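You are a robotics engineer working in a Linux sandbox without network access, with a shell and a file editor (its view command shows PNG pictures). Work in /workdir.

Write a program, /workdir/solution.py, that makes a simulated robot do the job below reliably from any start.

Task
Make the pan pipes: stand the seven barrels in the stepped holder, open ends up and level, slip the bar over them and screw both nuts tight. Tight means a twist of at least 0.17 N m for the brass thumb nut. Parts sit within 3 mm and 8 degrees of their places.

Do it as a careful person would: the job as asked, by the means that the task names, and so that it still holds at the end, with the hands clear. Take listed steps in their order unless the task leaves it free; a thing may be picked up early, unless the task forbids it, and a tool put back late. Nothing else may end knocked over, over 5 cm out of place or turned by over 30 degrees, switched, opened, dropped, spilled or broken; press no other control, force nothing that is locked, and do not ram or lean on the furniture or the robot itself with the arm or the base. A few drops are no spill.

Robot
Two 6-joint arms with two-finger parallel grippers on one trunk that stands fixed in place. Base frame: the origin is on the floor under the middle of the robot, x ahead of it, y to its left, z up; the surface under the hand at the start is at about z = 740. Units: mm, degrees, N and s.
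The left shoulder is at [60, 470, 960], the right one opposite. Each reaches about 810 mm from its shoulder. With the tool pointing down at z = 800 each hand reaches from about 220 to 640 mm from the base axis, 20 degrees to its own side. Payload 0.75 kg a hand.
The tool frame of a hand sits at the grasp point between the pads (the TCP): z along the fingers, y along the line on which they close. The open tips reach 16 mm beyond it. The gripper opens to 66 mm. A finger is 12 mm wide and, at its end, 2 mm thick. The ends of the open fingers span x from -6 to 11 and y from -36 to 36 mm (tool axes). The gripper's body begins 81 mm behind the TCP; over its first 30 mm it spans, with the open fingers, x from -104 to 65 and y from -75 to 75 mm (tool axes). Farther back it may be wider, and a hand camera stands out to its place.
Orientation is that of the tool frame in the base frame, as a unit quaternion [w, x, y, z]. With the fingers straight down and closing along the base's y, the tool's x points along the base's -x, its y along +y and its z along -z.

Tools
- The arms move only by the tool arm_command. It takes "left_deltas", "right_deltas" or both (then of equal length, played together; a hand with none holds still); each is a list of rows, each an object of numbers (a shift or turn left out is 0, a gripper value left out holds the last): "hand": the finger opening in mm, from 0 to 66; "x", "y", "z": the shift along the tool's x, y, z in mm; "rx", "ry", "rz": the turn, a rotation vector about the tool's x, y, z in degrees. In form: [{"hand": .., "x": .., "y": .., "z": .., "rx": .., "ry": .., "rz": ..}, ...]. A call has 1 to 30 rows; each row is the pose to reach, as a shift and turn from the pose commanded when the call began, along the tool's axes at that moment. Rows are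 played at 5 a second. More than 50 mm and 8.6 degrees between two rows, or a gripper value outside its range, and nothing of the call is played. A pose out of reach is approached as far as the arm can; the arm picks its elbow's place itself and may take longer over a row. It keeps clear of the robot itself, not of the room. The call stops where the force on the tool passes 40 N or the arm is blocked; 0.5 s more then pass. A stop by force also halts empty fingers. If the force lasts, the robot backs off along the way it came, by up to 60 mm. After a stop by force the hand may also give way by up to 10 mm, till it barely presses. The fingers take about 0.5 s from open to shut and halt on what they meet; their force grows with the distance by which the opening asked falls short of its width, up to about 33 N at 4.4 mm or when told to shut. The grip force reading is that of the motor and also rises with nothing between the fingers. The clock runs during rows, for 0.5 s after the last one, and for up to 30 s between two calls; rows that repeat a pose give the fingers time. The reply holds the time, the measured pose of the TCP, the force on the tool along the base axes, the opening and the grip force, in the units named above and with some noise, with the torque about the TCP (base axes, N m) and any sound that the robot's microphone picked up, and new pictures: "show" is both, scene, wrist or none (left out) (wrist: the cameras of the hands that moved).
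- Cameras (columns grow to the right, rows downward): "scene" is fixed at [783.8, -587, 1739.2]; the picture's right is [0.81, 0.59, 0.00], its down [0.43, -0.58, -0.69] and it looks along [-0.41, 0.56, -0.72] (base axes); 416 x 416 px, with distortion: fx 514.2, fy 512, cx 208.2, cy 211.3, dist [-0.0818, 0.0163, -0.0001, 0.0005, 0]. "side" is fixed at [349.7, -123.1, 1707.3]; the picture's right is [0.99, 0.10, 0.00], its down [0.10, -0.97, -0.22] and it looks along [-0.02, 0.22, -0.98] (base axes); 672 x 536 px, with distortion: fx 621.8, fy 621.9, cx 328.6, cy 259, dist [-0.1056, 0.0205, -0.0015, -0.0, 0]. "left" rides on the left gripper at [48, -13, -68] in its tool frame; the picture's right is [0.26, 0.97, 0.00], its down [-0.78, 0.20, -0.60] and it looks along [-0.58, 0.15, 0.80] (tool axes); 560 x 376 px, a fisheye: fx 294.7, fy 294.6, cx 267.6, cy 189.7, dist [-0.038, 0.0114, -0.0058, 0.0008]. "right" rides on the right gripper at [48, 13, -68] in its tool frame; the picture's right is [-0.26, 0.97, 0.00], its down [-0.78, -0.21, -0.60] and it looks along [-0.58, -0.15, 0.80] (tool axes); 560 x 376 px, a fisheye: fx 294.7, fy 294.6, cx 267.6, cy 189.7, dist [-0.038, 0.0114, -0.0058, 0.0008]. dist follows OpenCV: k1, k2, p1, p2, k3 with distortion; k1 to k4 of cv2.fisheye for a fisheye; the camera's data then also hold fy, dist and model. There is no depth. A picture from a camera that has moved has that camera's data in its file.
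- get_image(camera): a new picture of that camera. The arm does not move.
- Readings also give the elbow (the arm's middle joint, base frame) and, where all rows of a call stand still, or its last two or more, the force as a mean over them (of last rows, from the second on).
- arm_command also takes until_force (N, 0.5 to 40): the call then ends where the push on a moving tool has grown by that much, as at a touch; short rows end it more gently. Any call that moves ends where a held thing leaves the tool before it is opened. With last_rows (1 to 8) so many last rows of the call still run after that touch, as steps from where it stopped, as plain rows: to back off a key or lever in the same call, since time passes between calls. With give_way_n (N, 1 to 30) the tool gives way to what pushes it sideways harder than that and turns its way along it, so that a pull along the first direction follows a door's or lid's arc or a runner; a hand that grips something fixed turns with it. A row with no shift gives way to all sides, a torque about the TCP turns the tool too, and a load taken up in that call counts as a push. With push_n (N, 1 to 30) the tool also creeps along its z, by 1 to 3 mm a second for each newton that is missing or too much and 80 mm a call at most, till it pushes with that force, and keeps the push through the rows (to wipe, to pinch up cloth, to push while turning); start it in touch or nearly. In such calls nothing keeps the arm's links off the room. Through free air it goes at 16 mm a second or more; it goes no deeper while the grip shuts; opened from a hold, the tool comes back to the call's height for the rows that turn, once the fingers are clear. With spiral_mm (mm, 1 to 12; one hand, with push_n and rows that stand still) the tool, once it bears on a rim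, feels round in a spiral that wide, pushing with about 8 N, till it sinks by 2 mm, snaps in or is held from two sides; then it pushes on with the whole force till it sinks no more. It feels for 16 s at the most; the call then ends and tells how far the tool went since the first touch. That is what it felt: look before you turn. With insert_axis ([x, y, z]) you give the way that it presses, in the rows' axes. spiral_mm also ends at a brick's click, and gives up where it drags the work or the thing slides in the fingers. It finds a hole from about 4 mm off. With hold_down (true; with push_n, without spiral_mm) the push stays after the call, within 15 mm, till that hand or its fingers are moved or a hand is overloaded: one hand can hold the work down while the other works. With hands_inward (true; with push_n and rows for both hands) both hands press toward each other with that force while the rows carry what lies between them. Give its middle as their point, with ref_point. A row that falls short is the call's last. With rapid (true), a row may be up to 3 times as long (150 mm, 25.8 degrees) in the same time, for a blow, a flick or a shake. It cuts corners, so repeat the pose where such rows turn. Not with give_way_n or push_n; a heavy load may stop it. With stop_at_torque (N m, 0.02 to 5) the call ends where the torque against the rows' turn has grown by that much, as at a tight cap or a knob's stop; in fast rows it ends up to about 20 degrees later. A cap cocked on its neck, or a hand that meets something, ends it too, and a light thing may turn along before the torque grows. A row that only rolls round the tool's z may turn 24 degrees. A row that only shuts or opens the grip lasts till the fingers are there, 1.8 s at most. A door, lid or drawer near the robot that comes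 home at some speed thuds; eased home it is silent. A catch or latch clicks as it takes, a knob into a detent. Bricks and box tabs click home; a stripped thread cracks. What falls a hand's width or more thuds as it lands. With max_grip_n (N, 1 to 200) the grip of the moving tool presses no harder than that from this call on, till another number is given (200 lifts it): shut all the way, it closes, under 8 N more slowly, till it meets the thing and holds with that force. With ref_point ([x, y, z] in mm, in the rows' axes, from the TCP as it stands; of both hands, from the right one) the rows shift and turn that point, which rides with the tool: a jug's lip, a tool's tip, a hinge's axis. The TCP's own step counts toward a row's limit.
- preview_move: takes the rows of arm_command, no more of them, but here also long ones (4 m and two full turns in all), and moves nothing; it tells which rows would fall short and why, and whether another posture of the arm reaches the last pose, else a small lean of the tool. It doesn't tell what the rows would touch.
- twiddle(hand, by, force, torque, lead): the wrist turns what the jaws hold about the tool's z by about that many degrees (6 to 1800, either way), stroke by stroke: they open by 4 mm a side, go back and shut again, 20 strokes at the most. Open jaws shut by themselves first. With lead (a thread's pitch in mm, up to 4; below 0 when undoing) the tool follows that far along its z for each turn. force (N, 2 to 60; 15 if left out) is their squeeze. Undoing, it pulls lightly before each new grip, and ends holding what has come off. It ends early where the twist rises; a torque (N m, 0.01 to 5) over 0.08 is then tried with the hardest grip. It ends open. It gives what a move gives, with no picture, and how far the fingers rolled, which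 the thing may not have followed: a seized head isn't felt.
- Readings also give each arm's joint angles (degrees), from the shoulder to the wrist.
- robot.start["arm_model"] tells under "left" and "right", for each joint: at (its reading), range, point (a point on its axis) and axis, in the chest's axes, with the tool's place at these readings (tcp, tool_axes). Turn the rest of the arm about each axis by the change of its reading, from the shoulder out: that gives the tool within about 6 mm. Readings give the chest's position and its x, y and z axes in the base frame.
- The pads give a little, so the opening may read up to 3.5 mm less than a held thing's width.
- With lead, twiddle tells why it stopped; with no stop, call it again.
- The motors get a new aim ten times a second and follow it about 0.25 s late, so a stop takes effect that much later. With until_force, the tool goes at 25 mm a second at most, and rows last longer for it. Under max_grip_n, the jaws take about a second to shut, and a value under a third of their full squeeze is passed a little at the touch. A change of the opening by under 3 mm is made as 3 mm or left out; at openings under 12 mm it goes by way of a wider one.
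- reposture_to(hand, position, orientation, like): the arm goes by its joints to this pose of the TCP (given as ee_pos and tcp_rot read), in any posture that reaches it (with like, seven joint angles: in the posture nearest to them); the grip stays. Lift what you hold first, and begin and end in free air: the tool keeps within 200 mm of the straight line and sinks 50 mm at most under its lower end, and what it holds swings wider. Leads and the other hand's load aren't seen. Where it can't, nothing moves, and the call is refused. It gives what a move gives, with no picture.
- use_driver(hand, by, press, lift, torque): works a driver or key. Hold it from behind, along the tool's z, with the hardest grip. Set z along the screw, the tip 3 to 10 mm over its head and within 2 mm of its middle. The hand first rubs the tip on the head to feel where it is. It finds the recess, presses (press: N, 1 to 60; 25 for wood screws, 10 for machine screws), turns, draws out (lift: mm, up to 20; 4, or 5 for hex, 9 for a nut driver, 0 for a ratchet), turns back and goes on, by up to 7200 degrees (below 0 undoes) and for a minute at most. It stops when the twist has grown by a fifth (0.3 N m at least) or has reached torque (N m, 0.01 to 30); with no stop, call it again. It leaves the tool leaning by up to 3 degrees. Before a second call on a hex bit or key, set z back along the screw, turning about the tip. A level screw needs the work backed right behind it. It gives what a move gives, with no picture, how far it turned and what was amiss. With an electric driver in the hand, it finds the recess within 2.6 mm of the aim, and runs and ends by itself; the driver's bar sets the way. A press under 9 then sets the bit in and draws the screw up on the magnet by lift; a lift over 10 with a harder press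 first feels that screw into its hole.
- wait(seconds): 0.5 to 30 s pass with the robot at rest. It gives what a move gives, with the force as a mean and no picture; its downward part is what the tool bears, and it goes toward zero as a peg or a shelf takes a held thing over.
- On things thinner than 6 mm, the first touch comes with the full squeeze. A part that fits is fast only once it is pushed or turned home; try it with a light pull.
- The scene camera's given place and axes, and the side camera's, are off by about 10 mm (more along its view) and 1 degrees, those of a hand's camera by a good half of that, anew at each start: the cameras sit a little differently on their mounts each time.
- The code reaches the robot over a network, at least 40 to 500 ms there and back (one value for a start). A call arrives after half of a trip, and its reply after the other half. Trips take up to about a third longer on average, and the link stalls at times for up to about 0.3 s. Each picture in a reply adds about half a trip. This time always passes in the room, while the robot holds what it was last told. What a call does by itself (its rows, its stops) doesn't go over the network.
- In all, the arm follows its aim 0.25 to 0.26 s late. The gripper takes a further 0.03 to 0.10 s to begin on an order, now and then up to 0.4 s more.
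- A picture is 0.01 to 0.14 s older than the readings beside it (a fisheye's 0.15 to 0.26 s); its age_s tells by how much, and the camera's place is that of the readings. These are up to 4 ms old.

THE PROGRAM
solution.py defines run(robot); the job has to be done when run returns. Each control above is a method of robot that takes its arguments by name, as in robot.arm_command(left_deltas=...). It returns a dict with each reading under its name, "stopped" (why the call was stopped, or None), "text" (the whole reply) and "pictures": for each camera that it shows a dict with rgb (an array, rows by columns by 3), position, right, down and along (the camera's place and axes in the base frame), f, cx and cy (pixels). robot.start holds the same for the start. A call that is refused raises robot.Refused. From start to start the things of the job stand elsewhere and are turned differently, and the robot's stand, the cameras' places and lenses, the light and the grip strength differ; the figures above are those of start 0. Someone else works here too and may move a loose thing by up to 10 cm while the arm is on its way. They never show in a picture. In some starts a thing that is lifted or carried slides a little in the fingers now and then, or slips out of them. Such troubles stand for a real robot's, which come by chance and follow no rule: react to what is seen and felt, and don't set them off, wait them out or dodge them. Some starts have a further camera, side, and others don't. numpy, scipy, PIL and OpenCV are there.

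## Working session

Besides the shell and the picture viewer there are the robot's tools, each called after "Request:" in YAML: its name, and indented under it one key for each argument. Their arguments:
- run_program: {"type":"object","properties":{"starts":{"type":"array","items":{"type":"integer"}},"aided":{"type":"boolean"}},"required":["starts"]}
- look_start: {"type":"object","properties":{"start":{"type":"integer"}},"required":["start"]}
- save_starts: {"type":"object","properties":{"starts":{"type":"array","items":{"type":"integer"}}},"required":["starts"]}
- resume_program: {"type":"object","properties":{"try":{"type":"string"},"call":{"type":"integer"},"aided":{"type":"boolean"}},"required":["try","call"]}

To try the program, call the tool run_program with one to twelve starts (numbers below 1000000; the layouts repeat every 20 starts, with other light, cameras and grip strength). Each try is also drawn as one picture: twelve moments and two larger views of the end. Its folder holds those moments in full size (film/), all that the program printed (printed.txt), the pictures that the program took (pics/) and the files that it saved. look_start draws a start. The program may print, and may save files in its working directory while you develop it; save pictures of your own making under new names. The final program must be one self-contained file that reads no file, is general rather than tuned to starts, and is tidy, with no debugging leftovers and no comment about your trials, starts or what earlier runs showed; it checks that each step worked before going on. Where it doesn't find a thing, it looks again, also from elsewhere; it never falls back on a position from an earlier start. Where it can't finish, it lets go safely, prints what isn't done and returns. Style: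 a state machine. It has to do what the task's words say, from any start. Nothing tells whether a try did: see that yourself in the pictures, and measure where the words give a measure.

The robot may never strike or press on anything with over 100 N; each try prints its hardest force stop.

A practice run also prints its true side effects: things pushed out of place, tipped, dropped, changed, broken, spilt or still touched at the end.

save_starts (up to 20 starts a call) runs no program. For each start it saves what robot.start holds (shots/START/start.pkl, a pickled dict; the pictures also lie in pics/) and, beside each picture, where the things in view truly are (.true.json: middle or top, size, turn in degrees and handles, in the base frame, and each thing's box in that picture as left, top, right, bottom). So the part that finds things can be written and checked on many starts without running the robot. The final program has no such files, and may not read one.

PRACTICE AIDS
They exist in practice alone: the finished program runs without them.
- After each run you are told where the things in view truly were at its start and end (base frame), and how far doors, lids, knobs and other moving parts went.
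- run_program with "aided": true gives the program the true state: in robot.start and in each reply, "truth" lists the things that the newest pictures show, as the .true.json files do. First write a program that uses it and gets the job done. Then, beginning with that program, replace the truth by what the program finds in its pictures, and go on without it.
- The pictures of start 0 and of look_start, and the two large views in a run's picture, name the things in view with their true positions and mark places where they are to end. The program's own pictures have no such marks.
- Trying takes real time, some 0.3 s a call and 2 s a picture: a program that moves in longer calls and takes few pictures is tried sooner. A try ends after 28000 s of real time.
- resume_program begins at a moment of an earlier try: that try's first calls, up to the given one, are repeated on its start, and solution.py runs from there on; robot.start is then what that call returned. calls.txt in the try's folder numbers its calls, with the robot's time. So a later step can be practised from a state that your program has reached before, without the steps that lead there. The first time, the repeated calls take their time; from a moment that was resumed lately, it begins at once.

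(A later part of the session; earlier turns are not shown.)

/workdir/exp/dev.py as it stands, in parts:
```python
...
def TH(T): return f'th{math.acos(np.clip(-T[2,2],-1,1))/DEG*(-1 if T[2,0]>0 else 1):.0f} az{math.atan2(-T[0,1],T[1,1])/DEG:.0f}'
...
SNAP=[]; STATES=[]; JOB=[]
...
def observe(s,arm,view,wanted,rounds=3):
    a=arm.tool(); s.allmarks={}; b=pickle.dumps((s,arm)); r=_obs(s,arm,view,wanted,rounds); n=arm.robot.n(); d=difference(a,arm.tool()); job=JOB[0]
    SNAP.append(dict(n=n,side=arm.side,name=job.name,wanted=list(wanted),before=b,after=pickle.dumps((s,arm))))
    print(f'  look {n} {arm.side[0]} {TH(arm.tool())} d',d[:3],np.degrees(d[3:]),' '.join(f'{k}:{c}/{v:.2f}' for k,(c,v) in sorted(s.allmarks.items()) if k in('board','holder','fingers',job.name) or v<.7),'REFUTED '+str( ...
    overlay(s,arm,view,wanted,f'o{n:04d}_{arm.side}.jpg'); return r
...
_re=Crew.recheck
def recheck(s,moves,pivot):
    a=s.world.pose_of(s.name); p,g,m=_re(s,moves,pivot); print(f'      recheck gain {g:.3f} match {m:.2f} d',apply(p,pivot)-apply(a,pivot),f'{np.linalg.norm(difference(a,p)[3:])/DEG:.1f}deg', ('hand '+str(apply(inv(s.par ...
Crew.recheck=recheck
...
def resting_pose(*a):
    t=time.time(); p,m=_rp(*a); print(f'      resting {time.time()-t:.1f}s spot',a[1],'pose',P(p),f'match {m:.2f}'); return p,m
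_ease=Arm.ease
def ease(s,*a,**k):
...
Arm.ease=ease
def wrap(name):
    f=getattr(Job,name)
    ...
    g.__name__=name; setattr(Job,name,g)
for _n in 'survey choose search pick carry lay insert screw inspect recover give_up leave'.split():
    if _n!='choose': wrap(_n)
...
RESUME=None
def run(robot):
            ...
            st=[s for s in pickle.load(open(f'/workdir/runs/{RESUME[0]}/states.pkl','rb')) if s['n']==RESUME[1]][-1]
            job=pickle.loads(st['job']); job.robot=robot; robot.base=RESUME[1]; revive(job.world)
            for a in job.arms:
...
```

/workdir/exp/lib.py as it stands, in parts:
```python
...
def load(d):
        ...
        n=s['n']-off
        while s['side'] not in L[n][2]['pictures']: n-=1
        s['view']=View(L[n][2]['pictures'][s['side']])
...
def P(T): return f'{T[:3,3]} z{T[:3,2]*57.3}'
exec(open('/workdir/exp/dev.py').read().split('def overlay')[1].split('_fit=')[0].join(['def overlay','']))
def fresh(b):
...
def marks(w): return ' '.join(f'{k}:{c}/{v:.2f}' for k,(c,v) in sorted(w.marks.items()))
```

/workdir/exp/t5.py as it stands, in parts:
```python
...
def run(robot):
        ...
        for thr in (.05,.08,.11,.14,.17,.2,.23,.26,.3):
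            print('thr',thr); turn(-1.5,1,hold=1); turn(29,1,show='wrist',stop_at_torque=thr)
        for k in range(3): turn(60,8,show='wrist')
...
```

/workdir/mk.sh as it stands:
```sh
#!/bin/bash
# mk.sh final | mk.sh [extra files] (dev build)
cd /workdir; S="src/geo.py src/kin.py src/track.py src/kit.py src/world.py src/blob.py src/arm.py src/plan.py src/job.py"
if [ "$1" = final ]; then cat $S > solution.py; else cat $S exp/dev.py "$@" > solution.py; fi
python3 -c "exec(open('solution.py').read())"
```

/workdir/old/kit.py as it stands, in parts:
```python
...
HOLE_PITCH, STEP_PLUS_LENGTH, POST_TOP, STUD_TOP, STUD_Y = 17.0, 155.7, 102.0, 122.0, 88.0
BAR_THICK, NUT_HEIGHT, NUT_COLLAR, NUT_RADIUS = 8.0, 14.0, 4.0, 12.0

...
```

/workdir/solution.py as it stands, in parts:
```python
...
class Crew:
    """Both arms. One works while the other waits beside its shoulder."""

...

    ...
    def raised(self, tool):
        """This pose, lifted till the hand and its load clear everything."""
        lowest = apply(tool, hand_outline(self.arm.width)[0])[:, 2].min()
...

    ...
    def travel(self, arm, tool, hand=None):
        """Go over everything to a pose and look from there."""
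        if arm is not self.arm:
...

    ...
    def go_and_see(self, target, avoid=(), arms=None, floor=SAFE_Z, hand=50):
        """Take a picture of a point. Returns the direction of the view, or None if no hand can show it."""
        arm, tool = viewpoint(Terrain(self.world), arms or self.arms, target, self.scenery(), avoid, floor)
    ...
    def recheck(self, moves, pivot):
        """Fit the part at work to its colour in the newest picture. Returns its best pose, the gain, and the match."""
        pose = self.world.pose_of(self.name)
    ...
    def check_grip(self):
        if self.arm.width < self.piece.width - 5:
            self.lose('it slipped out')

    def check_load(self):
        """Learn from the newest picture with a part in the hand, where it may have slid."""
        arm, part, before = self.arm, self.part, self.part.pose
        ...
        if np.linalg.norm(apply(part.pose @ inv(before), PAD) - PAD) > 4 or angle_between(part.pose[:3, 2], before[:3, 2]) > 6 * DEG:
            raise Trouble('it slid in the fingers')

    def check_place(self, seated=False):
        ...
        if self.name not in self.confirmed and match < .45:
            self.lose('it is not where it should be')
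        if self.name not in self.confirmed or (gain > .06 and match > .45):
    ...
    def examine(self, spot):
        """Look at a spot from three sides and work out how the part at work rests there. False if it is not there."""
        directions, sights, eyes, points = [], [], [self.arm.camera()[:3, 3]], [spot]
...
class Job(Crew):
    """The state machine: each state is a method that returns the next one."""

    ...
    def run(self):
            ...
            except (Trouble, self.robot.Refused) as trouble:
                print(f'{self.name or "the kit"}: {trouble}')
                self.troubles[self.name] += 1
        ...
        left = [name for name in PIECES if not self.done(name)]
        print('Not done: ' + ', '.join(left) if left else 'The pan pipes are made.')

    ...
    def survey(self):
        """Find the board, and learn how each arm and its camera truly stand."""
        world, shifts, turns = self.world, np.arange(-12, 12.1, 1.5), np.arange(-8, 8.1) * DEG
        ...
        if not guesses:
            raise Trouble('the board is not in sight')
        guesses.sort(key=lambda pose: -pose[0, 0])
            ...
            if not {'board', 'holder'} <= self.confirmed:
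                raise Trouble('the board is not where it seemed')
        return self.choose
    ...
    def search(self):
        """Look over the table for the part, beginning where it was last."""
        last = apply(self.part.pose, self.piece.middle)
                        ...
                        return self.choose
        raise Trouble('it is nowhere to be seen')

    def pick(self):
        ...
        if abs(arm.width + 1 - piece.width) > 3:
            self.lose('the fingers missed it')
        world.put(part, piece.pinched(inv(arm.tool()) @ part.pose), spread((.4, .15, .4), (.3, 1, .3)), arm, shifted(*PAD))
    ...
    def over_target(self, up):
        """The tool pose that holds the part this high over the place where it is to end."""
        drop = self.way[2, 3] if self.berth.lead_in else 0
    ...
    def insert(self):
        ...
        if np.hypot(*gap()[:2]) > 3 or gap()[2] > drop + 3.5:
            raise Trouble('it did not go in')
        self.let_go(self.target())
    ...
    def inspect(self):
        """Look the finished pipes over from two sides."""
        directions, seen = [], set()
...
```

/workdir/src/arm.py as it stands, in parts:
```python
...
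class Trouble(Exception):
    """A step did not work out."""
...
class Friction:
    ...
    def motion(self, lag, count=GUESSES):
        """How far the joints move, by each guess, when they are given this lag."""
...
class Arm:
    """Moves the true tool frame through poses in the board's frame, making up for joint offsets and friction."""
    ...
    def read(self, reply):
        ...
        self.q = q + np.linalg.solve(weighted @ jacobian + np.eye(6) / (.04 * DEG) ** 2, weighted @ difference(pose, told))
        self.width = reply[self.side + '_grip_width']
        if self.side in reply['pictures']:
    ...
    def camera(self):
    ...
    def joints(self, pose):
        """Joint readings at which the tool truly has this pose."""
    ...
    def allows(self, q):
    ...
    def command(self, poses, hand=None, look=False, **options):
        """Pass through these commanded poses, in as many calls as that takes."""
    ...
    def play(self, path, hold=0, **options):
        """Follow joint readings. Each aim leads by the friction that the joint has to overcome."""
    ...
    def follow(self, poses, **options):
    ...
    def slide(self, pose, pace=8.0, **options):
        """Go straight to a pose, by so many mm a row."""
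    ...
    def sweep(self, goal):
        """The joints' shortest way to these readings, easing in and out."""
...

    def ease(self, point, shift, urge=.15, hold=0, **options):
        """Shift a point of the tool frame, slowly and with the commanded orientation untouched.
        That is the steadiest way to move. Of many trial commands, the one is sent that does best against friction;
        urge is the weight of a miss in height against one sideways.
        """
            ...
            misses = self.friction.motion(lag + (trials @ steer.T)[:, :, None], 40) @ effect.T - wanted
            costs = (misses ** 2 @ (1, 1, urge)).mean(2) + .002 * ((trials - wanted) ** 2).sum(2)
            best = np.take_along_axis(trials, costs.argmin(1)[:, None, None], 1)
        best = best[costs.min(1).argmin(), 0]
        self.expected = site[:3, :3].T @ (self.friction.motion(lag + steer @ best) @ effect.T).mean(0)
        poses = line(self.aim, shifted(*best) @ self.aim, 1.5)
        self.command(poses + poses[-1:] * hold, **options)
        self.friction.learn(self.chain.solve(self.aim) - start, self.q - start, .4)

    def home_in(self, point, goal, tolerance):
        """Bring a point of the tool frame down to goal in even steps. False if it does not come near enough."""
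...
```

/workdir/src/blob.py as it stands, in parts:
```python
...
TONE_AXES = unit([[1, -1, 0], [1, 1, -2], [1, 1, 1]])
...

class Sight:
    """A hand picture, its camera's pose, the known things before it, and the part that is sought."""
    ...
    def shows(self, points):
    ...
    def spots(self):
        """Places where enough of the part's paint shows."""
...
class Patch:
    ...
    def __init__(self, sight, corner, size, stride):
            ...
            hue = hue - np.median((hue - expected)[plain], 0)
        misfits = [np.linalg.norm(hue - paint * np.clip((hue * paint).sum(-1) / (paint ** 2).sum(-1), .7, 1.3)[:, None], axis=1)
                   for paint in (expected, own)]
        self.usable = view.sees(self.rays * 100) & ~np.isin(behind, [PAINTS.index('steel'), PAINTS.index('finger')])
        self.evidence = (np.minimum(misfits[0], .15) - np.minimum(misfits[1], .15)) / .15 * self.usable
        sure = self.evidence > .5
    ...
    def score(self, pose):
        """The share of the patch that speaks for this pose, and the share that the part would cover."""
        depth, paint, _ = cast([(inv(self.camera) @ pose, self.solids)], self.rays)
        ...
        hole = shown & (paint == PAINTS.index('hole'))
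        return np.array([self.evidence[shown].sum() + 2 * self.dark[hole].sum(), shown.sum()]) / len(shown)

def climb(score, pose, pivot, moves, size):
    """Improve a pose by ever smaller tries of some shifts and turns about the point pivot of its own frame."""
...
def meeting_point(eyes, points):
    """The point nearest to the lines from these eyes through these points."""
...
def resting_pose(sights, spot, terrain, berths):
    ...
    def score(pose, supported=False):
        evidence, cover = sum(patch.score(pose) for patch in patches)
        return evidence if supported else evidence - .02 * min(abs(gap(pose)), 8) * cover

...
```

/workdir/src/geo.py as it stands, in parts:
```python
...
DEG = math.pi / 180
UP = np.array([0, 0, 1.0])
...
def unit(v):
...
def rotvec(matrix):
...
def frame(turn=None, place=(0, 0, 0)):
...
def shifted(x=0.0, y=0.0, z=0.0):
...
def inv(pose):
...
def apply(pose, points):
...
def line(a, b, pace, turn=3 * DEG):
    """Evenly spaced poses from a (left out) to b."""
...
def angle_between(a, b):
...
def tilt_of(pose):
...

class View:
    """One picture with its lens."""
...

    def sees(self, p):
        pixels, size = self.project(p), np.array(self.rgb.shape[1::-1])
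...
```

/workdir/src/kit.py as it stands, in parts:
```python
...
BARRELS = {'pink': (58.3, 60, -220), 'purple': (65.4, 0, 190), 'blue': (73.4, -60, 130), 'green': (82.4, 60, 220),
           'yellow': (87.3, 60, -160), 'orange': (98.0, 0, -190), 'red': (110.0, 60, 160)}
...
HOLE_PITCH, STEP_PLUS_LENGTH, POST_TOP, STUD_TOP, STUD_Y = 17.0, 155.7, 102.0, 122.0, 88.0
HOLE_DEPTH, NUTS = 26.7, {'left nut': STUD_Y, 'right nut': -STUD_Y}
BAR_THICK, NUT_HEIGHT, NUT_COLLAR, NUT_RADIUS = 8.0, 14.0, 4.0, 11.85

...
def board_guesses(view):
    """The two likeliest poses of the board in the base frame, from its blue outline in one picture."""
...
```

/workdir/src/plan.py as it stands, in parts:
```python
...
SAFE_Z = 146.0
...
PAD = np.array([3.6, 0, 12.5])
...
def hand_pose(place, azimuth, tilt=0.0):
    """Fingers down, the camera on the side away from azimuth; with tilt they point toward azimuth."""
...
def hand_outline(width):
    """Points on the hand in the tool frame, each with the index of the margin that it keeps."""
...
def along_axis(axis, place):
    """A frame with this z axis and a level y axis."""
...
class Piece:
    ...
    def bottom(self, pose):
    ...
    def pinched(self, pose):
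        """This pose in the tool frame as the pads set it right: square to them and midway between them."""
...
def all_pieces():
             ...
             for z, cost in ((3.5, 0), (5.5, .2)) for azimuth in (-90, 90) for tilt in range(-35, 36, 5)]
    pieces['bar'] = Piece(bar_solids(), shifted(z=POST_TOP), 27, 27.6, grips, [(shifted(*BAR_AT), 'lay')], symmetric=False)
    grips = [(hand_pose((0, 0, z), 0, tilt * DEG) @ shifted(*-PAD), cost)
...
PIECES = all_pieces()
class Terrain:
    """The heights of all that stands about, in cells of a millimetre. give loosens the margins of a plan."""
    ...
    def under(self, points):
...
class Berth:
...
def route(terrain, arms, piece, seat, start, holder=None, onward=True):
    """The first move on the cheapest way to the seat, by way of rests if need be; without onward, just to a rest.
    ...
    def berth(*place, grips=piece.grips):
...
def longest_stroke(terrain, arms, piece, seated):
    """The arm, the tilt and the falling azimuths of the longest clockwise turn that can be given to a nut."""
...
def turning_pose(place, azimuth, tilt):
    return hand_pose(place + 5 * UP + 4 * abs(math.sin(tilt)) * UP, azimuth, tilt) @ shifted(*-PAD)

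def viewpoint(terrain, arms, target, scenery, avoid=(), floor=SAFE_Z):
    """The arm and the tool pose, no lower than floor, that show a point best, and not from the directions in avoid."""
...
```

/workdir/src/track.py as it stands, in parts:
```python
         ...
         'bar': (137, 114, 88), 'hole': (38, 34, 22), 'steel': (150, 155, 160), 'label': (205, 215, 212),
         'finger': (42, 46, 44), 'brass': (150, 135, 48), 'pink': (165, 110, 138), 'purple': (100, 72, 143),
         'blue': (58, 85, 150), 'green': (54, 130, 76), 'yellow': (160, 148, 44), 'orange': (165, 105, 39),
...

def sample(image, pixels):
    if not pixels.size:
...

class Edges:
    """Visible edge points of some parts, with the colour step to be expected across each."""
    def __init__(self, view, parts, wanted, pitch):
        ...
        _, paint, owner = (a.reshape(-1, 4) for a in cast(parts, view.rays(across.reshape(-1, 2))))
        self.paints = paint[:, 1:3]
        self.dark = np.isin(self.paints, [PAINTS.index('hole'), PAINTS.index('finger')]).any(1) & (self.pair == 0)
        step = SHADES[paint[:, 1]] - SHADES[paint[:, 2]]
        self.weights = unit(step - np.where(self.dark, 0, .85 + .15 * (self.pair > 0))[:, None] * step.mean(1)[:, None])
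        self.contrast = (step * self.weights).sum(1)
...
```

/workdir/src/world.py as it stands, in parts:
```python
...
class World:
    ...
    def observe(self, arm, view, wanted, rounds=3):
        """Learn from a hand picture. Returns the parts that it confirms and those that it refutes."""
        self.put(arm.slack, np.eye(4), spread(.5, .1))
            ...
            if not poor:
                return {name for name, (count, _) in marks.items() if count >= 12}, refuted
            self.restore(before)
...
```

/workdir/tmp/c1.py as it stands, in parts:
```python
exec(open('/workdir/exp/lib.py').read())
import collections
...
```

```bash
cd /workdir; python3 - <<'E'
import re
def sub(f,a,b,n=1):
    s=open(f).read(); assert s.count(a)>=1,(f,a); open(f,'w').write(s.replace(a,b) if n==0 else s.replace(a,b,n))
# arm
s=open('src/arm.py').read(); a=s.index("    def home_in(")
s=s[:a]+'''    def descend(self, point, goal, tolerance=np.inf):
        """Bring a point of the tool frame down to goal in even steps. False if it is held up or stays too far aside."""
        stalls = trims = 0
        for _ in range(40):
            gap = apply(self.tool(), point) - goal
            arrived = gap[2] < 1.5
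            if arrived and np.hypot(*gap[:2]) < tolerance:
                return True
            if stalls == 3 or trims == 5:
                break
            step = max(gap[2], 0) / max(1, round(gap[2] / 7))
            self.ease(point, -gap * (1, 1, 0) - step * UP, .2 * 4 ** stalls)
            stalled = not arrived and apply(self.tool(), point)[2] - goal[2] > gap[2] - step / 3
            stalls, trims = (stalls + 1) * stalled, trims + arrived
        return False

    def look(self):
        self.view = View(self.robot.get_image(camera=self.side)['pictures'][self.side])
'''
s=s.replace("def ease(self, point, shift, urge=.15, hold=0, **options):","def ease(self, point, shift, urge):")
s=s.replace("""            costs = (misses ** 2 @ (1, 1, urge)).mean(2) + .002 * ((trials - wanted) ** 2).sum(2)
""","""            costs = (misses ** 2 @ (1, 1, urge) + .3 * np.minimum(misses[..., 2], 0) ** 2).mean(2)
            costs += .002 * ((trials - wanted) ** 2).sum(2)
""")
s=s.replace("""        poses = line(self.aim, shifted(*best) @ self.aim, 1.5)
        self.command(poses + poses[-1:] * hold, **options)
""","""        self.command(line(self.aim, shifted(*best) @ self.aim, 1.5))
""")
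s=s.replace("""        self.expected = site[:3, :3].T @ (self.friction.motion(lag + steer @ best) @ effect.T).mean(0)
""","")
s=s.replace("urge is the weight of a miss in height against one sideways.","urge is the weight of falling short in height against a miss sideways.")
s=s.replace("self.width = reply[self.side + '_grip_width']","self.width, self.torque = reply[self.side + '_grip_width'], reply[self.side + '_moment'][2]")
open('src/arm.py','w').write(s)
# glare
sub('src/track.py',"'finger': (42, 46, 44), 'brass'","'finger': (42, 46, 44), 'glare': (255, 255, 215), 'brass'")
sub('src/track.py',"""        self.paints = paint[:, 1:3]
        self.dark = np.isin(self.paints, [PAINTS.index('hole'), PAINTS.index('finger')]).any(1) & (self.pair == 0)
""","""        glaring = view.glare(self.pixel[:, None] + self.normal[:, None] * np.array([-4, -4, 4, 4])[:, None])
        paint[glaring & (paint == PAINTS.index('brass'))] = PAINTS.index('glare')
        self.paints = paint[:, 1:3]
        stark = np.isin(self.paints, [PAINTS.index(name) for name in ('hole', 'finger', 'glare')]).any(1) & (self.pair == 0)
""")
sub('src/track.py',"np.where(self.dark, 0,","np.where(stark, 0,")
s=open('src/track.py').read(); a=s.index('def sample('); b=s.index('class Edges'); smp=s[a:b]; open('src/track.py','w').write(s[:a]+s[b:])
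sub('src/geo.py','class View:',smp+'class View:')
sub('src/geo.py',"""    def sees(self, p):""","""    def glare(self, pixels):
        return sample(self.rgb, pixels)[..., :2].min(-1) > 243

    def sees(self, p):""")
sub('src/kit.py',"14.0, 4.0, 11.85","14.0, 4.0, 12.0")
sub('src/blob.py',"""        self.evidence = (np""","""        self.usable &= ~view.glare(self.pixels).ravel()
        self.evidence = (np""")
sub('src/blob.py','''        """The share of the patch that speaks for this pose, and the share that the part would cover."""''','''        """The shares of the patch that speak for this pose, that the part would cover, and that fit its dark holes."""''')
sub('src/blob.py',"np.array([self.evidence[shown].sum() + 2 * self.dark[hole].sum(), shown.sum()])","np.array([self.evidence[shown].sum(), shown.sum(), self.dark[hole].sum()])")
sub('src/blob.py',"""        evidence, cover = sum(patch.score(pose) for patch in patches)
        return evidence if supported else evidence - .02 * min(abs(gap(pose)), 8) * cover""","""        evidence, cover, holes = sum(patch.score(pose) for patch in patches)
        return evidence + holes - (0 if supported else .02 * min(abs(gap(pose)), 8) * cover)""")
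sub('src/blob.py',"""    evidence, cover = sum(patch.score(pose) for patch in patches)
    return pose,""","""    evidence, cover, _ = sum(patch.score(pose) for patch in patches)
    return pose,""")
sub('src/plan.py',"place + 5 * UP + 4","place + 7 * UP + 4")
sub('src/plan.py',"shifted(z=POST_TOP), 27, 27.6","shifted(z=POST_TOP), STUD_TOP - POST_TOP, 27.6")
E
cat > src/job.py <<'E'
# ---------------------------------------------------------------- moving about and looking

class Crew:
    """Both arms. One works while the other waits beside its shoulder."""

    def __init__(self, robot):
        self.robot, self.world = robot, World()
        self.arms = [Arm(robot, self.world, side) for side in ('left', 'right')]
        self.arm, self.name = None, None
        self.confirmed, self.seated = set(), set()

    @property
    def part(self):
        return self.world.parts[self.name]

    @property
    def piece(self):
        return PIECES[self.name]

    def holding(self):
        return self.name is not None and self.part.arm is not None

    def seat(self, name=None):
        return self.world.pose_of('holder') @ PIECES[name or self.name].seat

    def scenery(self):
        return [(part.pose, part.solids) for name, part in self.world.parts.items()
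                if part.known and not part.arm and name != self.name]

    def raised(self, tool):
        """This pose, lifted till the hand and its load clear everything."""
        lowest = apply(tool, hand_outline(self.arm.width)[0])[:, 2].min()
        if self.holding():
            lowest = min(lowest, self.piece.bottom(tool @ self.part.pose))
        return shifted(z=max(SAFE_Z - lowest, 0)) @ tool

    def rise(self):
        arm, tool = self.arm, self.arm.tool()
        if self.raised(tool)[2, 3] > tool[2, 3] + 4:
            path = list(itertools.takewhile(arm.allows, map(arm.joints, line(tool, self.raised(tool), 10))))
            if path:
                arm.play(path)

    def swing(self, tool, **options):
        self.rise()
        arm, path = self.arm, []
        for q in arm.sweep(arm.joints(tool)):
            higher = arm.joints(self.raised(arm.tool(q)))
            path.append(higher if arm.allows(higher) else q)
        arm.play(path, **options)

    def park(self):
        if self.arm:
            self.swing(inv(self.world.site.pose) @ hand_pose(self.arm.chain.shoulder + (300, 0, 100), 0))
        self.arm = None

    def travel(self, arm, tool, hand=None):
        """Go over everything to a pose and look from there."""
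        if arm is not self.arm:
            self.park()
            self.arm = arm
        above = self.raised(tool)
        if above[2, 3] < tool[2, 3] + 1:
            self.swing(above, hand=hand, hold=2, look=True)
        else:
            self.swing(above, hand=hand)
            arm.slide(tool, 6, hold=2, look=True)

    def observe(self, rounds=3):
        """Learn from the working hand's newest picture. Seated barrels go with the holder."""
        tied = self.seated & set(BARRELS)
        loose = [name for name, part in self.world.parts.items() if part.known and name not in tied]
        self.confirmed = self.world.observe(self.arm, self.arm.view, ['fingers'] + loose, rounds)
        for name in tied:
            self.world.parts[name].pose = self.seat(name)

    def go_and_see(self, target, avoid=(), arms=None, floor=SAFE_Z, hand=50):
        """Take a picture of a point. Returns the direction of the view, or None if no hand can show it."""
        arm, tool = viewpoint(Terrain(self.world), arms or self.arms, target, self.scenery(), avoid, floor)
        if arm:
            self.travel(arm, tool, hand)
            return unit(target - arm.camera()[:3, 3])

    def sight(self):
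        names, parts, _ = self.world.scene(self.arm)
        others = [part for name, part in zip(names, parts) if name != self.name]
        return Sight(self.arm.view, self.arm.camera(), others, self.piece)

    def recheck(self, moves, pivot):
        """Fit the part at work to its colour in the newest picture. Returns its best pose, the gain, and the match."""
        pose = self.world.pose_of(self.name)
        patch = self.sight().patch(apply(pose, self.piece.middle))
        before = patch.score(pose)[0]
        pose = climb(lambda trial: patch.score(trial)[0], pose, pivot, moves, 4)[1]
        evidence, cover, _ = patch.score(pose)
        return pose, (evidence - before) / (cover + 1e-6), evidence / (cover + 1e-6)

    def lose(self, why):
        self.world.put(self.part, self.world.pose_of(self.name), spread(0, 0))
        self.part.known = False
        self.seated.discard(self.name)
        raise Trouble(why)

    def close_on_it(self):
        self.arm.still(3, hand=0)
        if abs(self.arm.width + 1 - self.piece.width) > 3:
            self.lose('the fingers missed it')

    def check_grip(self):
        if self.arm.width < self.piece.width - 5:
            self.lose('it slipped out')

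    def check_load(self):
        """Learn from the newest picture with a part in the hand, where it may have slid."""
        arm, part, before = self.arm, self.part, self.part.pose
        self.check_grip()
        self.observe()
        axes = arm.tool()[:3, :3].T
        moves = np.array([[*axes[0], 0, 0, 0], [*axes[2], 0, 0, 0], [0, 0, 0, *axes[1] / self.piece.radius]])
        pose, gain, match = self.recheck(moves, apply(inv(part.pose), PAD))
        if gain > .07 and match > .4:
            self.world.put(part, inv(arm.tool()) @ pose, spread((1.5, .2, 1.5), (.5, 3, .5)), arm, shifted(*PAD))
            self.observe(4)
        change = part.pose @ inv(before)
        if np.linalg.norm(apply(change, PAD) - PAD) > 4 or np.linalg.norm(rotvec(change[:3, :3])) > 6 * DEG:
            raise Trouble('it slid in the fingers')

    def check_place(self):
        """Learn from the newest picture, which has to show the part at work about where it is thought to rest."""
        self.observe()
        pose, gain, match = self.recheck(np.diag([1, 1, 1, 0, 0, 1 / self.piece.radius])[[0, 1, 5]], self.piece.middle)
        if self.name not in self.confirmed and match < .45:
            self.lose('it is not where it should be')
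        if self.name not in self.confirmed or (gain > .15 and match > .45):
            self.world.put(self.part, pose, spread((1.5, 1.5, .5), 1))
            self.observe()

    def check_seat(self):
        """The newest picture has to show the part at work in its seat."""
        self.observe()
        pose, gain, match = self.recheck(np.eye(6)[[2]], self.piece.middle)
        if self.name not in self.confirmed and match < .4:
            self.lose('it is not in its seat')
        if pose[2, 3] > self.seat()[2, 3] + 5 and gain > .1:
            self.lose('it stands too high')

    def settle(self):
        """Note the part at work as seated."""
        self.seated.add(self.name)
        if self.name not in NUTS:
            self.world.put(self.part, self.seat(), spread((.5, .5, .05), (.05, .05, .3)))

    def examine(self, spot):
        """Look at a spot from three sides and work out how the part at work rests there. False if it is not there."""
        directions, sights, eyes, points = [], [], [self.arm.camera()[:3, 3]], [spot]
        for _ in range(3):
            directions.append(self.go_and_see(spot, directions))
            if directions[-1] is None:
                return False
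            self.observe()
            sights.append(self.sight())
            eye = sights[-1].camera[:3, 3]
            near = [point for point in sights[-1].spots() if angle_between(point - eye, spot - eye) < .2]
            if near:
                eyes.append(eye)
                points.append(min(near, key=lambda point: angle_between(point - eye, spot - eye)))
                spot = meeting_point(eyes, points)
        berths = [self.seat()] + [home[0] for home in self.piece.homes]
        pose, match = resting_pose(sights, spot, Terrain(self.world), berths)
        if match > .45:
            self.world.put(self.part, pose, spread(1, 1))
            way = pose[:3, 3] - self.seat()[:3, 3]
            if np.hypot(*way[:2]) < 3 and -8 < way[2] < 3 and tilt_of(pose) < 8 * DEG:
                self.settle()
        return self.part.known


# ---------------------------------------------------------------- the job

TIGHT = .17
PATIENCE = 14
OFFSETS = [(0, 0, 0), (0, 0, 0)] + [(1.3 * math.cos(a), 1.3 * math.sin(a), 0) for a in np.radians([0, 180, 90, 270])]


class Job(Crew):
    """The state machine: each state is a method that returns the next one."""

    def __init__(self, robot):
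        super().__init__(robot)
        self.troubles, self.picks, self.misses, self.strokes = (collections.Counter() for _ in range(4))
        self.tight, self.inspections = set(), 0
        self.berth = self.way = self.tilt = self.azimuths = None

    def run(self):
        state = self.survey
        while state:
            try:
                state = state()
            except (Trouble, self.robot.Refused) as trouble:
                print(f'{self.name or "the kit"}: {trouble}')
                self.troubles[self.name] += 1
                if state == self.give_up:
                    break
                state = self.recover if self.troubles[self.name] < PATIENCE else self.give_up
        left = [name for name in PIECES if not self.done(name)]
        print('Not done: ' + ', '.join(left) if left else 'The pan pipes are made.')

    def done(self, name):
        return name in self.seated and (name not in NUTS or name in self.tight)

    def survey(self):
        """Find the board, and learn how each arm and its camera truly stand."""
        world, shifts, turns = self.world, np.arange(-12, 12.1, 1.5), np.arange(-8, 8.1) * DEG
        for arm in self.arms:
            self.arm = arm
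            world.snap(arm, arm.view, ['fingers'], grid(shifts, shifts, np.arange(-21, 22, 3), [0], [0], [0]))
            world.observe(arm, arm.view, ['fingers'], 4)
            self.park()
        guesses = board_guesses(View(self.robot.get_image(camera='scene')['pictures']['scene']))
        if not guesses:
            raise Trouble('the board is not in sight')
        guesses.sort(key=lambda pose: -pose[0, 0])
        world.put(world.site, guesses[0], spread((30, 30, 8), (.2, .2, 3)))
        for arm in reversed(self.arms):
            toward = 70 * unit(apply(inv(world.site.pose), arm.chain.shoulder) * (0, 1, 0)) + 20 * UP
            sights = [self.go_and_see(toward, arms=[arm], floor=230, hand=30)]
            world.snap(arm, arm.view, ['board', 'holder', 'bar'], grid([0], [0], [0], turns, turns, turns[::2]))
            self.observe(6)
            for hand in (10, 40):
                sights.append(self.go_and_see(1.5 * toward, sights, [arm], SAFE_Z + 20, hand))
                self.observe(4)
            if not {'board', 'holder'} <= self.confirmed:
                raise Trouble('the board is not where it seemed')
        return self.choose

    def choose(self):
        for self.name in PIECES:
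            if not self.part.known:
                return self.search
            if self.name not in self.seated:
                return self.pick
            if not self.done(self.name):
                return self.reach_nut
        self.name = None
        return self.inspect

    def search(self):
        """Look over the table for the part, beginning where it was last."""
        last = apply(self.part.pose, self.piece.middle)
        ground = grid(range(-400, 401, 40), range(-560, 561, 40), [0]) + 20 * (self.troubles[self.name] % 2)
        ground[:, 2] = Terrain(self.world).under(ground) + 5
        places = apply(self.world.site.pose, ground)
        near = np.min([np.linalg.norm(places - arm.chain.shoulder, axis=1) for arm in self.arms], 0) < 760
        ground = ground[near & (places[:, 0] > 220)]
        unseen, tried = ground[np.argsort(np.linalg.norm(ground - last, axis=1))], []
        while len(unseen):
            target, unseen = unseen[0], unseen[1:]
            if self.go_and_see(target, floor=SAFE_Z + 30, hand=66) is None:
                continue
            self.observe()
            sight = self.sight()
            unseen = unseen[~sight.shows(unseen)]
            for spot in sorted(sight.spots(), key=lambda spot: np.linalg.norm(spot - last)):
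                if np.linalg.norm(ground - spot, axis=1).min() < 50 and all(np.linalg.norm(spot - t) > 25 for t in tried):
                    tried.append(spot)
                    if self.examine(spot):
                        return self.choose
        raise Trouble('it is nowhere to be seen')

    def pick(self):
        world, part, piece = self.world, self.part, self.piece
        self.picks[self.name] += 1
        if self.picks[self.name] > PATIENCE:
            return self.give_up
        start = along_axis(part.pose[:3, 2], part.pose[:3, 3]) if piece.symmetric and tilt_of(part.pose) > .1 else part.pose
        arm, grip, _, _ = route(Terrain(world, self.name), self.arms, piece, self.seat(), start)
        grip = inv(part.pose) @ start @ grip
        above = apply(part.pose, piece.corners)[:, 2].max() + 15 - apply(part.pose @ grip, PAD)[2]
        self.travel(arm, shifted(z=above) @ part.pose @ grip, piece.opening)
        self.check_place()
        arm.slide(shifted(z=above - 8) @ part.pose @ grip, 2)
        if not arm.descend(PAD, apply(part.pose @ grip, PAD), 1.5):
            raise Trouble('the fingers did not get round it')
        self.close_on_it()
        world.put(part, piece.pinched(inv(arm.tool()) @ part.pose), spread((.6, .15, .6), (.3, 1.5, .3)), arm, shifted(*PAD))
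        self.tight.discard(self.name)
        arm.slide(shifted(z=25) @ arm.tool(), 3)
        return self.carry

    def target(self):
        return self.seat() if self.berth.final else self.berth.pose

    def over_target(self, up):
        """The tool pose that holds the part this high over the place where it is to end."""
        drop = self.way[2, 3] if self.berth.lead_in else 0
        return shifted(z=up - drop) @ self.target() @ self.way @ inv(self.part.pose)

    def carry(self, onward=True):
        self.check_grip()
        _, _, self.berth, self.way = route(Terrain(self.world, give=1.5), self.arms, self.piece, self.seat(),
                                           self.part.pose, self.arm, onward)
        self.travel(self.arm, self.over_target(self.berth.lead_in + 30))
        self.check_load()
        self.arm.slide(self.over_target(self.berth.lead_in + 20), 2)
        return self.insert if self.berth.lead_in else self.lay

    def lay(self):
        self.arm.descend(PAD, apply(self.over_target(-1), PAD))
        self.let_go(self.target())
        self.part.known = False
        return self.choose

    def insert(self):
        """Line the part up just over the rim, then lower it. The soft arm stays behind where it catches."""
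        arm, part, drop = self.arm, self.part, self.way[2, 3]
        offset = OFFSETS[self.misses[self.name] % len(OFFSETS)]

        def lower(up, tolerance=np.inf):
            return arm.descend(part.pose[:3, 3], self.target()[:3, 3] + offset + up * UP, tolerance)

        lower(self.berth.lead_in + 3, 1)
        arm.look()
        self.check_load()
        if not lower(self.berth.lead_in + 3, .8):
            raise Trouble('it would not line up')
        lower(drop - 1.5)
        arm.look()
        self.check_load()
        gap = self.world.pose_of(self.name)[:3, 3] - self.target()[:3, 3]
        if np.hypot(*gap[:2]) > 3 or gap[2] > drop + 3 or tilt_of(self.world.pose_of(self.name)) > 6 * DEG:
            self.misses[self.name] += 1
            raise Trouble('it did not go in')
        self.let_go(self.target())
        if self.berth.final:
            self.check_seat()
            self.settle()
        return self.choose

    def let_go(self, pose):
        self.arm.still(3, hand=self.piece.parted)
        self.world.put(self.part, pose, spread((.4, .4, 1), .5))
        self.arm.slide(shifted(z=35) @ self.arm.tool(), 4, hold=1, look=True)

    def on_stud(self, up):
        """The place of the nut at work when it is this high over the bar."""
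        return apply(self.world.pose_of('holder'), (0, NUTS[self.name], POST_TOP + BAR_THICK + up))

    def nut_height(self):
        return np.clip(self.part.pose[2, 3] - self.on_stud(0)[2], 0, 6)

    def reach_nut(self):
        terrain = Terrain(self.world, self.name)
        arm, self.tilt, self.azimuths = longest_stroke(terrain, self.arms, self.piece, self.on_stud(0))
        self.travel(arm, turning_pose(self.on_stud(self.nut_height() + 26), self.azimuths[0], self.tilt), self.piece.parted)
        return self.stroke

    def stroke(self, last=False):
        """Turn the nut as far as the wrist can or till the twist rises. The last stroke goes on till the pads slip."""
        arm = self.arm
        self.strokes[self.name] += 1
        if self.strokes[self.name] > 80:
            return self.give_up
        self.world.put(self.part, frame(None, self.on_stud(self.nut_height())), spread((.2, .2, 1), .2))
        self.check_seat()
        height, azimuths = self.nut_height(), self.azimuths[:21] if last else self.azimuths

        def pose(azimuth, up=0):
            return turning_pose(self.on_stud(height + up), azimuth, self.tilt)

        arm.slide(pose(azimuths[0], 14), 3)
        if not arm.descend(PAD, apply(pose(azimuths[0]), PAD), 1.2):
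            raise Trouble('the fingers did not get round it')
        self.close_on_it()
        start, firm = arm.tool(), False
        try:
            arm.follow([pose(azimuth) for azimuth in azimuths[:0:-2][::-1]], **{} if last else {'stop_at_torque': TIGHT})
        except Stopped as stop:
            firm = 'torque' in str(stop)
            if not firm:
                raise
        angle = (math.atan2(start[1, 1], start[0, 1]) - math.atan2(*arm.tool()[1::-1, 1]) + .1) % (2 * math.pi) - .1
        tight = last and arm.torque > .7 * TIGHT
        self.part.pose = frame(None, self.on_stud(height - angle / (2 * math.pi)))
        arm.still(3, hand=self.piece.parted)
        arm.slide(shifted(z=26) @ arm.tool(), 4)
        if tight:
            self.tight.add(self.name)
            return self.choose
        back = [azimuth for azimuth in azimuths[::2] if azimuth >= azimuths[0] - max(angle, 0)]
        arm.follow([pose(azimuth, 26) for azimuth in back[::-1]], hold=2, look=True)
        return self.tighten if firm and self.nut_height() < 2.5 else self.stroke

    def tighten(self):
        return self.stroke(last=True)

    def inspect(self):
        """Look the finished pipes over from two sides."""
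        directions, seen = [], set()
        for _ in range(2):
            self.name = None
            top = apply(self.world.pose_of('holder'), (0, 0, STUD_TOP))
            directions.append(self.go_and_see(top, directions, floor=SAFE_Z + 30))
            self.observe()
            for self.name in PIECES:
                if self.name in self.confirmed or self.recheck(np.eye(6)[[2]], self.piece.middle)[2] > .4:
                    seen.add(self.name)
        self.name, self.inspections = None, self.inspections + 1
        for name in set(PIECES) - seen:
            self.world.parts[name].known = False
            self.seated.discard(name)
        return self.leave if seen >= set(PIECES) or self.inspections > 1 else self.choose

    def recover(self):
        if self.name is None:
            return self.survey
        if self.holding():
            return self.carry
        if self.arm:
            self.arm.still(2, hand=max(self.arm.width, self.piece.parted))
        return self.choose

    def give_up(self):
        if self.holding():
            self.carry(onward=False)()
        return self.leave

    def leave(self):
        self.park()


def run(robot):
    Job(robot).run()
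E
python3 - <<'E'
def sub(f,a,b):
    s=open(f).read(); assert a in s,(f,a); open(f,'w').write(s.replace(a,b))
sub('/workdir/src/world.py','''Returns the parts that it confirms and those that it refutes."""''','''Returns the parts that it confirms; those that it refutes are left out."""''')
sub('/workdir/src/world.py',"if count >= 12}, refuted","if count >= 12}")
sub('/workdir/exp/dev.py',"'REFUTED '+str(r[1]) if r[1] else ''","'REFUTED '+str(ref) if ref else ''")
sub('/workdir/exp/dev.py',"; job=JOB[0]\n    SNAP","; job=JOB[0]; ref={k for k,(c,v) in s.allmarks.items() if c>=12 and k not in r}\n    SNAP")
s=open('/workdir/exp/dev.py').read(); a=s.index('_ease=Arm.ease'); b=s.index('def wrap(')
s=s[:a]+'''_ease=Arm.ease; TR=[]
def ease(s,point,shift,urge):
    _ease(s,point,shift,urge); TR.append((apply(s.tool(),point),s.robot.log[-1][2][s.side+'_force'][2]))
Arm.ease=ease
_desc=Arm.descend
def descend(s,point,goal,tol=np.inf):
    TR.clear(); g=apply(s.tool(),point)-goal; ok=_desc(s,point,goal,tol)
    print('      descend',s.robot.n(),'ok' if ok else 'FAIL','(%.1f %.1f %.0f)'%tuple(g),' '.join('(%.1f %.1f %.0f|%.0f)'%(*(p-goal),f) for p,f in TR)); return ok
Arm.descend=descend
_still=Arm.still
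def still(s,rows=1,**k):
    t=s.torque; _still(s,rows,**k)
    if JOB and JOB[0].name in NUTS and JOB[0].name in JOB[0].seated and k.get('hand'): print(f'      stroke end torque {t:.2f} height {JOB[0].nut_height():.1f}',TH(s.tool()))
Arm.still=still
'''+s[b:]
s=s.replace("insert screw inspect","insert reach_nut stroke inspect")
s=s.replace("robot.base=RESUME[1];","robot.base=RESUME[1]; open('base.txt','w').write(str(RESUME[1]));")
s=s.replace("a=s.world.pose_of(s.name); p,g,m=_re(s,moves,pivot); print(f'      recheck gain","a=s.world.pose_of(s.name); p,g,m=_re(s,moves,pivot); print(f'      recheck {s.name} gain")
open('/workdir/exp/dev.py','w').write(s)
E
./mk.sh
cat > tmp/r1.py <<'E'
exec(open('/workdir/exp/lib.py').read())
L,S=load('runs/'+sys.argv[1])
for n in map(int,sys.argv[2:]):
    s=[s for s in S if s['n']==n][0]; w,a=fresh(s['before']); c=w.observe(a,s['view'],s['wanted']); nm=s['name']
    names,parts,_=w.scene(a); sg=Sight(s['view'],a.camera(),[p for k,p in zip(names,parts) if k!=nm],PIECES[nm]); p=w.pose_of(nm); e=sg.patch(apply(p,PIECES[nm].middle)).score(p)
    print(n,nm,P(p),w.marks.get(nm),nm in c,'match %.2f hole %.2f'%(e[0]/e[1],e[2]/e[1]))
E
python3 tmp/r1.py 019_start3 62 70 71 99 291 299 300 303 305
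```

```text
62 yellow [  60.12 -160.03   10.75] z[-0.37  0.01 57.3 ] (np.int64(74), np.float64(0.5)) True match 0.11 hole -0.45
70 yellow [45.79 20.81 98.11] z[-0.36 -2.08 57.26] (np.int64(32), np.float64(0.875)) True match 0.23 hole -0.47
71 yellow [44.06 19.3  80.31] z[ 0.38 -0.43 57.3 ] (np.int64(33), np.float64(0.696969696969697)) True match 0.30 hole -0.48
99 yellow [45.08 17.23 41.42] z[ 0.06  0.24 57.3 ] (np.int64(63), np.float64(0.8412698412698413)) True match 0.59 hole -0.38
291 left nut [-48.52 190.71  11.86] z[-0.28  0.02 57.3 ] (np.int64(79), np.float64(0.9873417721518988)) True match 0.65 hole 0.05
299 left nut [ 43.81  86.38 144.01] z[ 0.75 -0.58 57.29] (np.int64(76), np.float64(0.881578947368421)) True match 0.16 hole 0.02
300 left nut [ 47.02  88.18 134.34] z[ 0.43  0.16 57.3 ] (np.int64(85), np.float64(0.8941176470588236)) True match 0.07 hole 0.02
303 left nut [ 45.92  87.89 116.8 ] z[ 0.45  0.09 57.3 ] (np.int64(89), np.float64(0.9775280898876404)) True match 0.17 hole 0.03
305 left nut [ 45.43  87.7  116.4 ] z[ 0.31  0.11 57.3 ] (np.int64(73), np.float64(0.9726027397260274)) True match 0.17 hole -0.07
```

```bash
cd /workdir; cat > tmp/r2.py <<'E'
exec(open('/workdir/exp/lib.py').read())
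L,S=load('runs/'+sys.argv[1]); ims=[]
for n in map(int,sys.argv[2:]):
    s=[s for s in S if s['n']==n][0]; w,a=fresh(s['after']); nm=s['name']
    names,parts,_=w.scene(a); sg=Sight(s['view'],a.camera(),[p for k,p in zip(names,parts) if k!=nm],PIECES[nm]); p=w.pose_of(nm); pa=sg.patch(apply(p,PIECES[nm].middle)); e=pa.score(p)
    depth, paint, _ = cast([(inv(pa.camera) @ p, pa.solids)], pa.rays); shown=(depth<pa.depth+3)&pa.usable; sh=pa.pixels.shape[:2]
    rgb=sample(s['view'].rgb,pa.pixels); t=(np.log(rgb.reshape(-1,3)+8)@TONE_AXES.T)[shown]
    print(n,nm,'match %.2f'%(e[0]/e[1]),'tones',np.percentile(t,[10,30,50,70,90],axis=0).T[:2].round(2).tolist())
    ev=np.dstack([np.clip(-pa.evidence,0,1).reshape(sh)*255,np.clip(pa.evidence,0,1).reshape(sh)*255,shown.reshape(sh)*120])
    ims.append(np.vstack([cv2.resize(x.astype(np.uint8),(260,260),interpolation=cv2.INTER_NEAREST) for x in (rgb[...,::-1],ev)]))
cv2.imwrite('v/a.png',np.hstack(ims))
E
python3 tmp/r2.py 019_start3 62 70 291 299 305 279
```

```text
62 yellow match 0.11 tones [[0.0, 0.01, 0.05, 0.08, 0.09], [0.37, 0.47, 0.59, 1.35, 1.52]]
70 yellow match 0.23 tones [[-0.0, 0.02, 0.06, 0.06, 0.07], [0.37, 0.49, 0.8, 1.13, 1.47]]
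291 left nut match 0.64 tones [[-0.07, 0.04, 0.05, 0.05, 0.06], [0.31, 0.71, 0.76, 0.77, 0.79]]
299 left nut match 0.17 tones [[-0.01, -0.01, -0.0, 0.03, 0.1], [0.23, 0.31, 0.41, 0.55, 0.87]]
305 left nut match 0.18 tones [[-0.01, -0.0, 0.02, 0.04, 0.08], [0.1, 0.24, 0.47, 0.64, 1.21]]
279 bar match 0.50 tones [[0.03, 0.07, 0.09, 0.11, 0.13], [0.08, 0.2, 0.25, 0.28, 0.32]]
```

View /workdir/v/a.png

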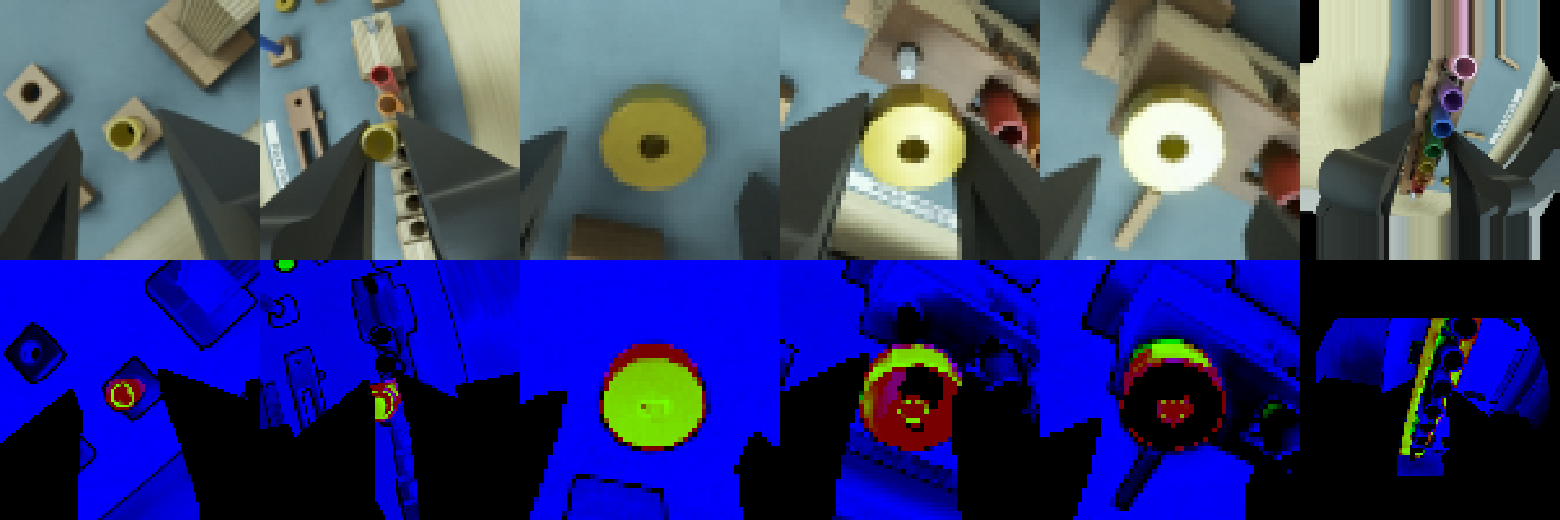

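```bash
cd /workdir; python3 - <<'E'
def sub(f,a,b):
    s=open(f).read(); assert a in s,(f,a); open(f,'w').write(s.replace(a,b))
sub('src/blob.py',"""        misfits = [np.linalg.norm(hue - paint * np.clip((hue * paint).sum(-1) / (paint ** 2).sum(-1), .7, 1.3)[:, None], axis=1)
                   for paint in (expected, own)]
""","""        palest = np.interp(tones[:, 2], (9, 9.25), (.52, .3))
        against, toward = misfit(hue, expected, .7, 1.3), misfit(hue, own, palest, 1.8)
""")
sub('src/blob.py',"(np.minimum(misfits[0], .15) - np.minimum(misfits[1], .15)) / .15 * self.usable","(against - toward) * self.usable")
sub('src/blob.py',"class Sight:",'''def misfit(hues, paint, palest, deepest):
    """From 0 to 1: how far each hue is from the paint's, within this range of its saturation."""
    strength = np.clip((hues * paint).sum(-1) / (paint ** 2).sum(-1), palest, deepest)
    return np.minimum(np.linalg.norm(hues - paint * strength[:, None], axis=1) / .15, 1)


class Sight:''')
E
python3 tmp/r2.py 019_start3 62 70 291 299 305 279 259 254 34 60 99 111; ./mk.sh
```

```text
62 yellow match 0.59 tones [[0.0, 0.01, 0.05, 0.08, 0.09], [0.37, 0.47, 0.59, 1.35, 1.52]]
70 yellow match 0.58 tones [[-0.0, 0.02, 0.06, 0.06, 0.07], [0.37, 0.49, 0.8, 1.13, 1.47]]
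291 left nut match 0.68 tones [[-0.07, 0.04, 0.05, 0.05, 0.06], [0.31, 0.71, 0.76, 0.77, 0.79]]
299 left nut match 0.61 tones [[-0.01, -0.01, -0.0, 0.03, 0.1], [0.23, 0.31, 0.41, 0.55, 0.87]]
305 left nut match 0.33 tones [[-0.01, -0.0, 0.02, 0.04, 0.08], [0.1, 0.24, 0.47, 0.64, 1.21]]
279 bar match 0.56 tones [[0.03, 0.07, 0.09, 0.11, 0.13], [0.08, 0.2, 0.25, 0.28, 0.32]]
259 bar match 0.86 tones [[0.04, 0.08, 0.1, 0.12, 0.13], [0.16, 0.23, 0.29, 0.32, 0.34]]
254 pink match 0.73 tones [[0.18, 0.22, 0.25, 0.33, 0.37], [-0.02, -0.01, 0.0, 0.04, 0.09]]
34 red match 0.52 tones [[0.22, 0.33, 0.43, 0.53, 0.94], [0.19, 0.31, 0.39, 0.49, 0.65]]
60 orange match 0.73 tones [[0.22, 0.27, 0.28, 0.29, 0.36], [0.5, 0.75, 0.92, 1.0, 1.22]]
99 yellow match 0.82 tones [[0.04, 0.05, 0.06, 0.06, 0.09], [0.56, 0.68, 0.79, 1.0, 1.39]]
111 green match 0.50 tones [[-0.86, -0.55, -0.5, -0.43, -0.28], [0.03, 0.12, 0.16, 0.19, 0.21]]
```

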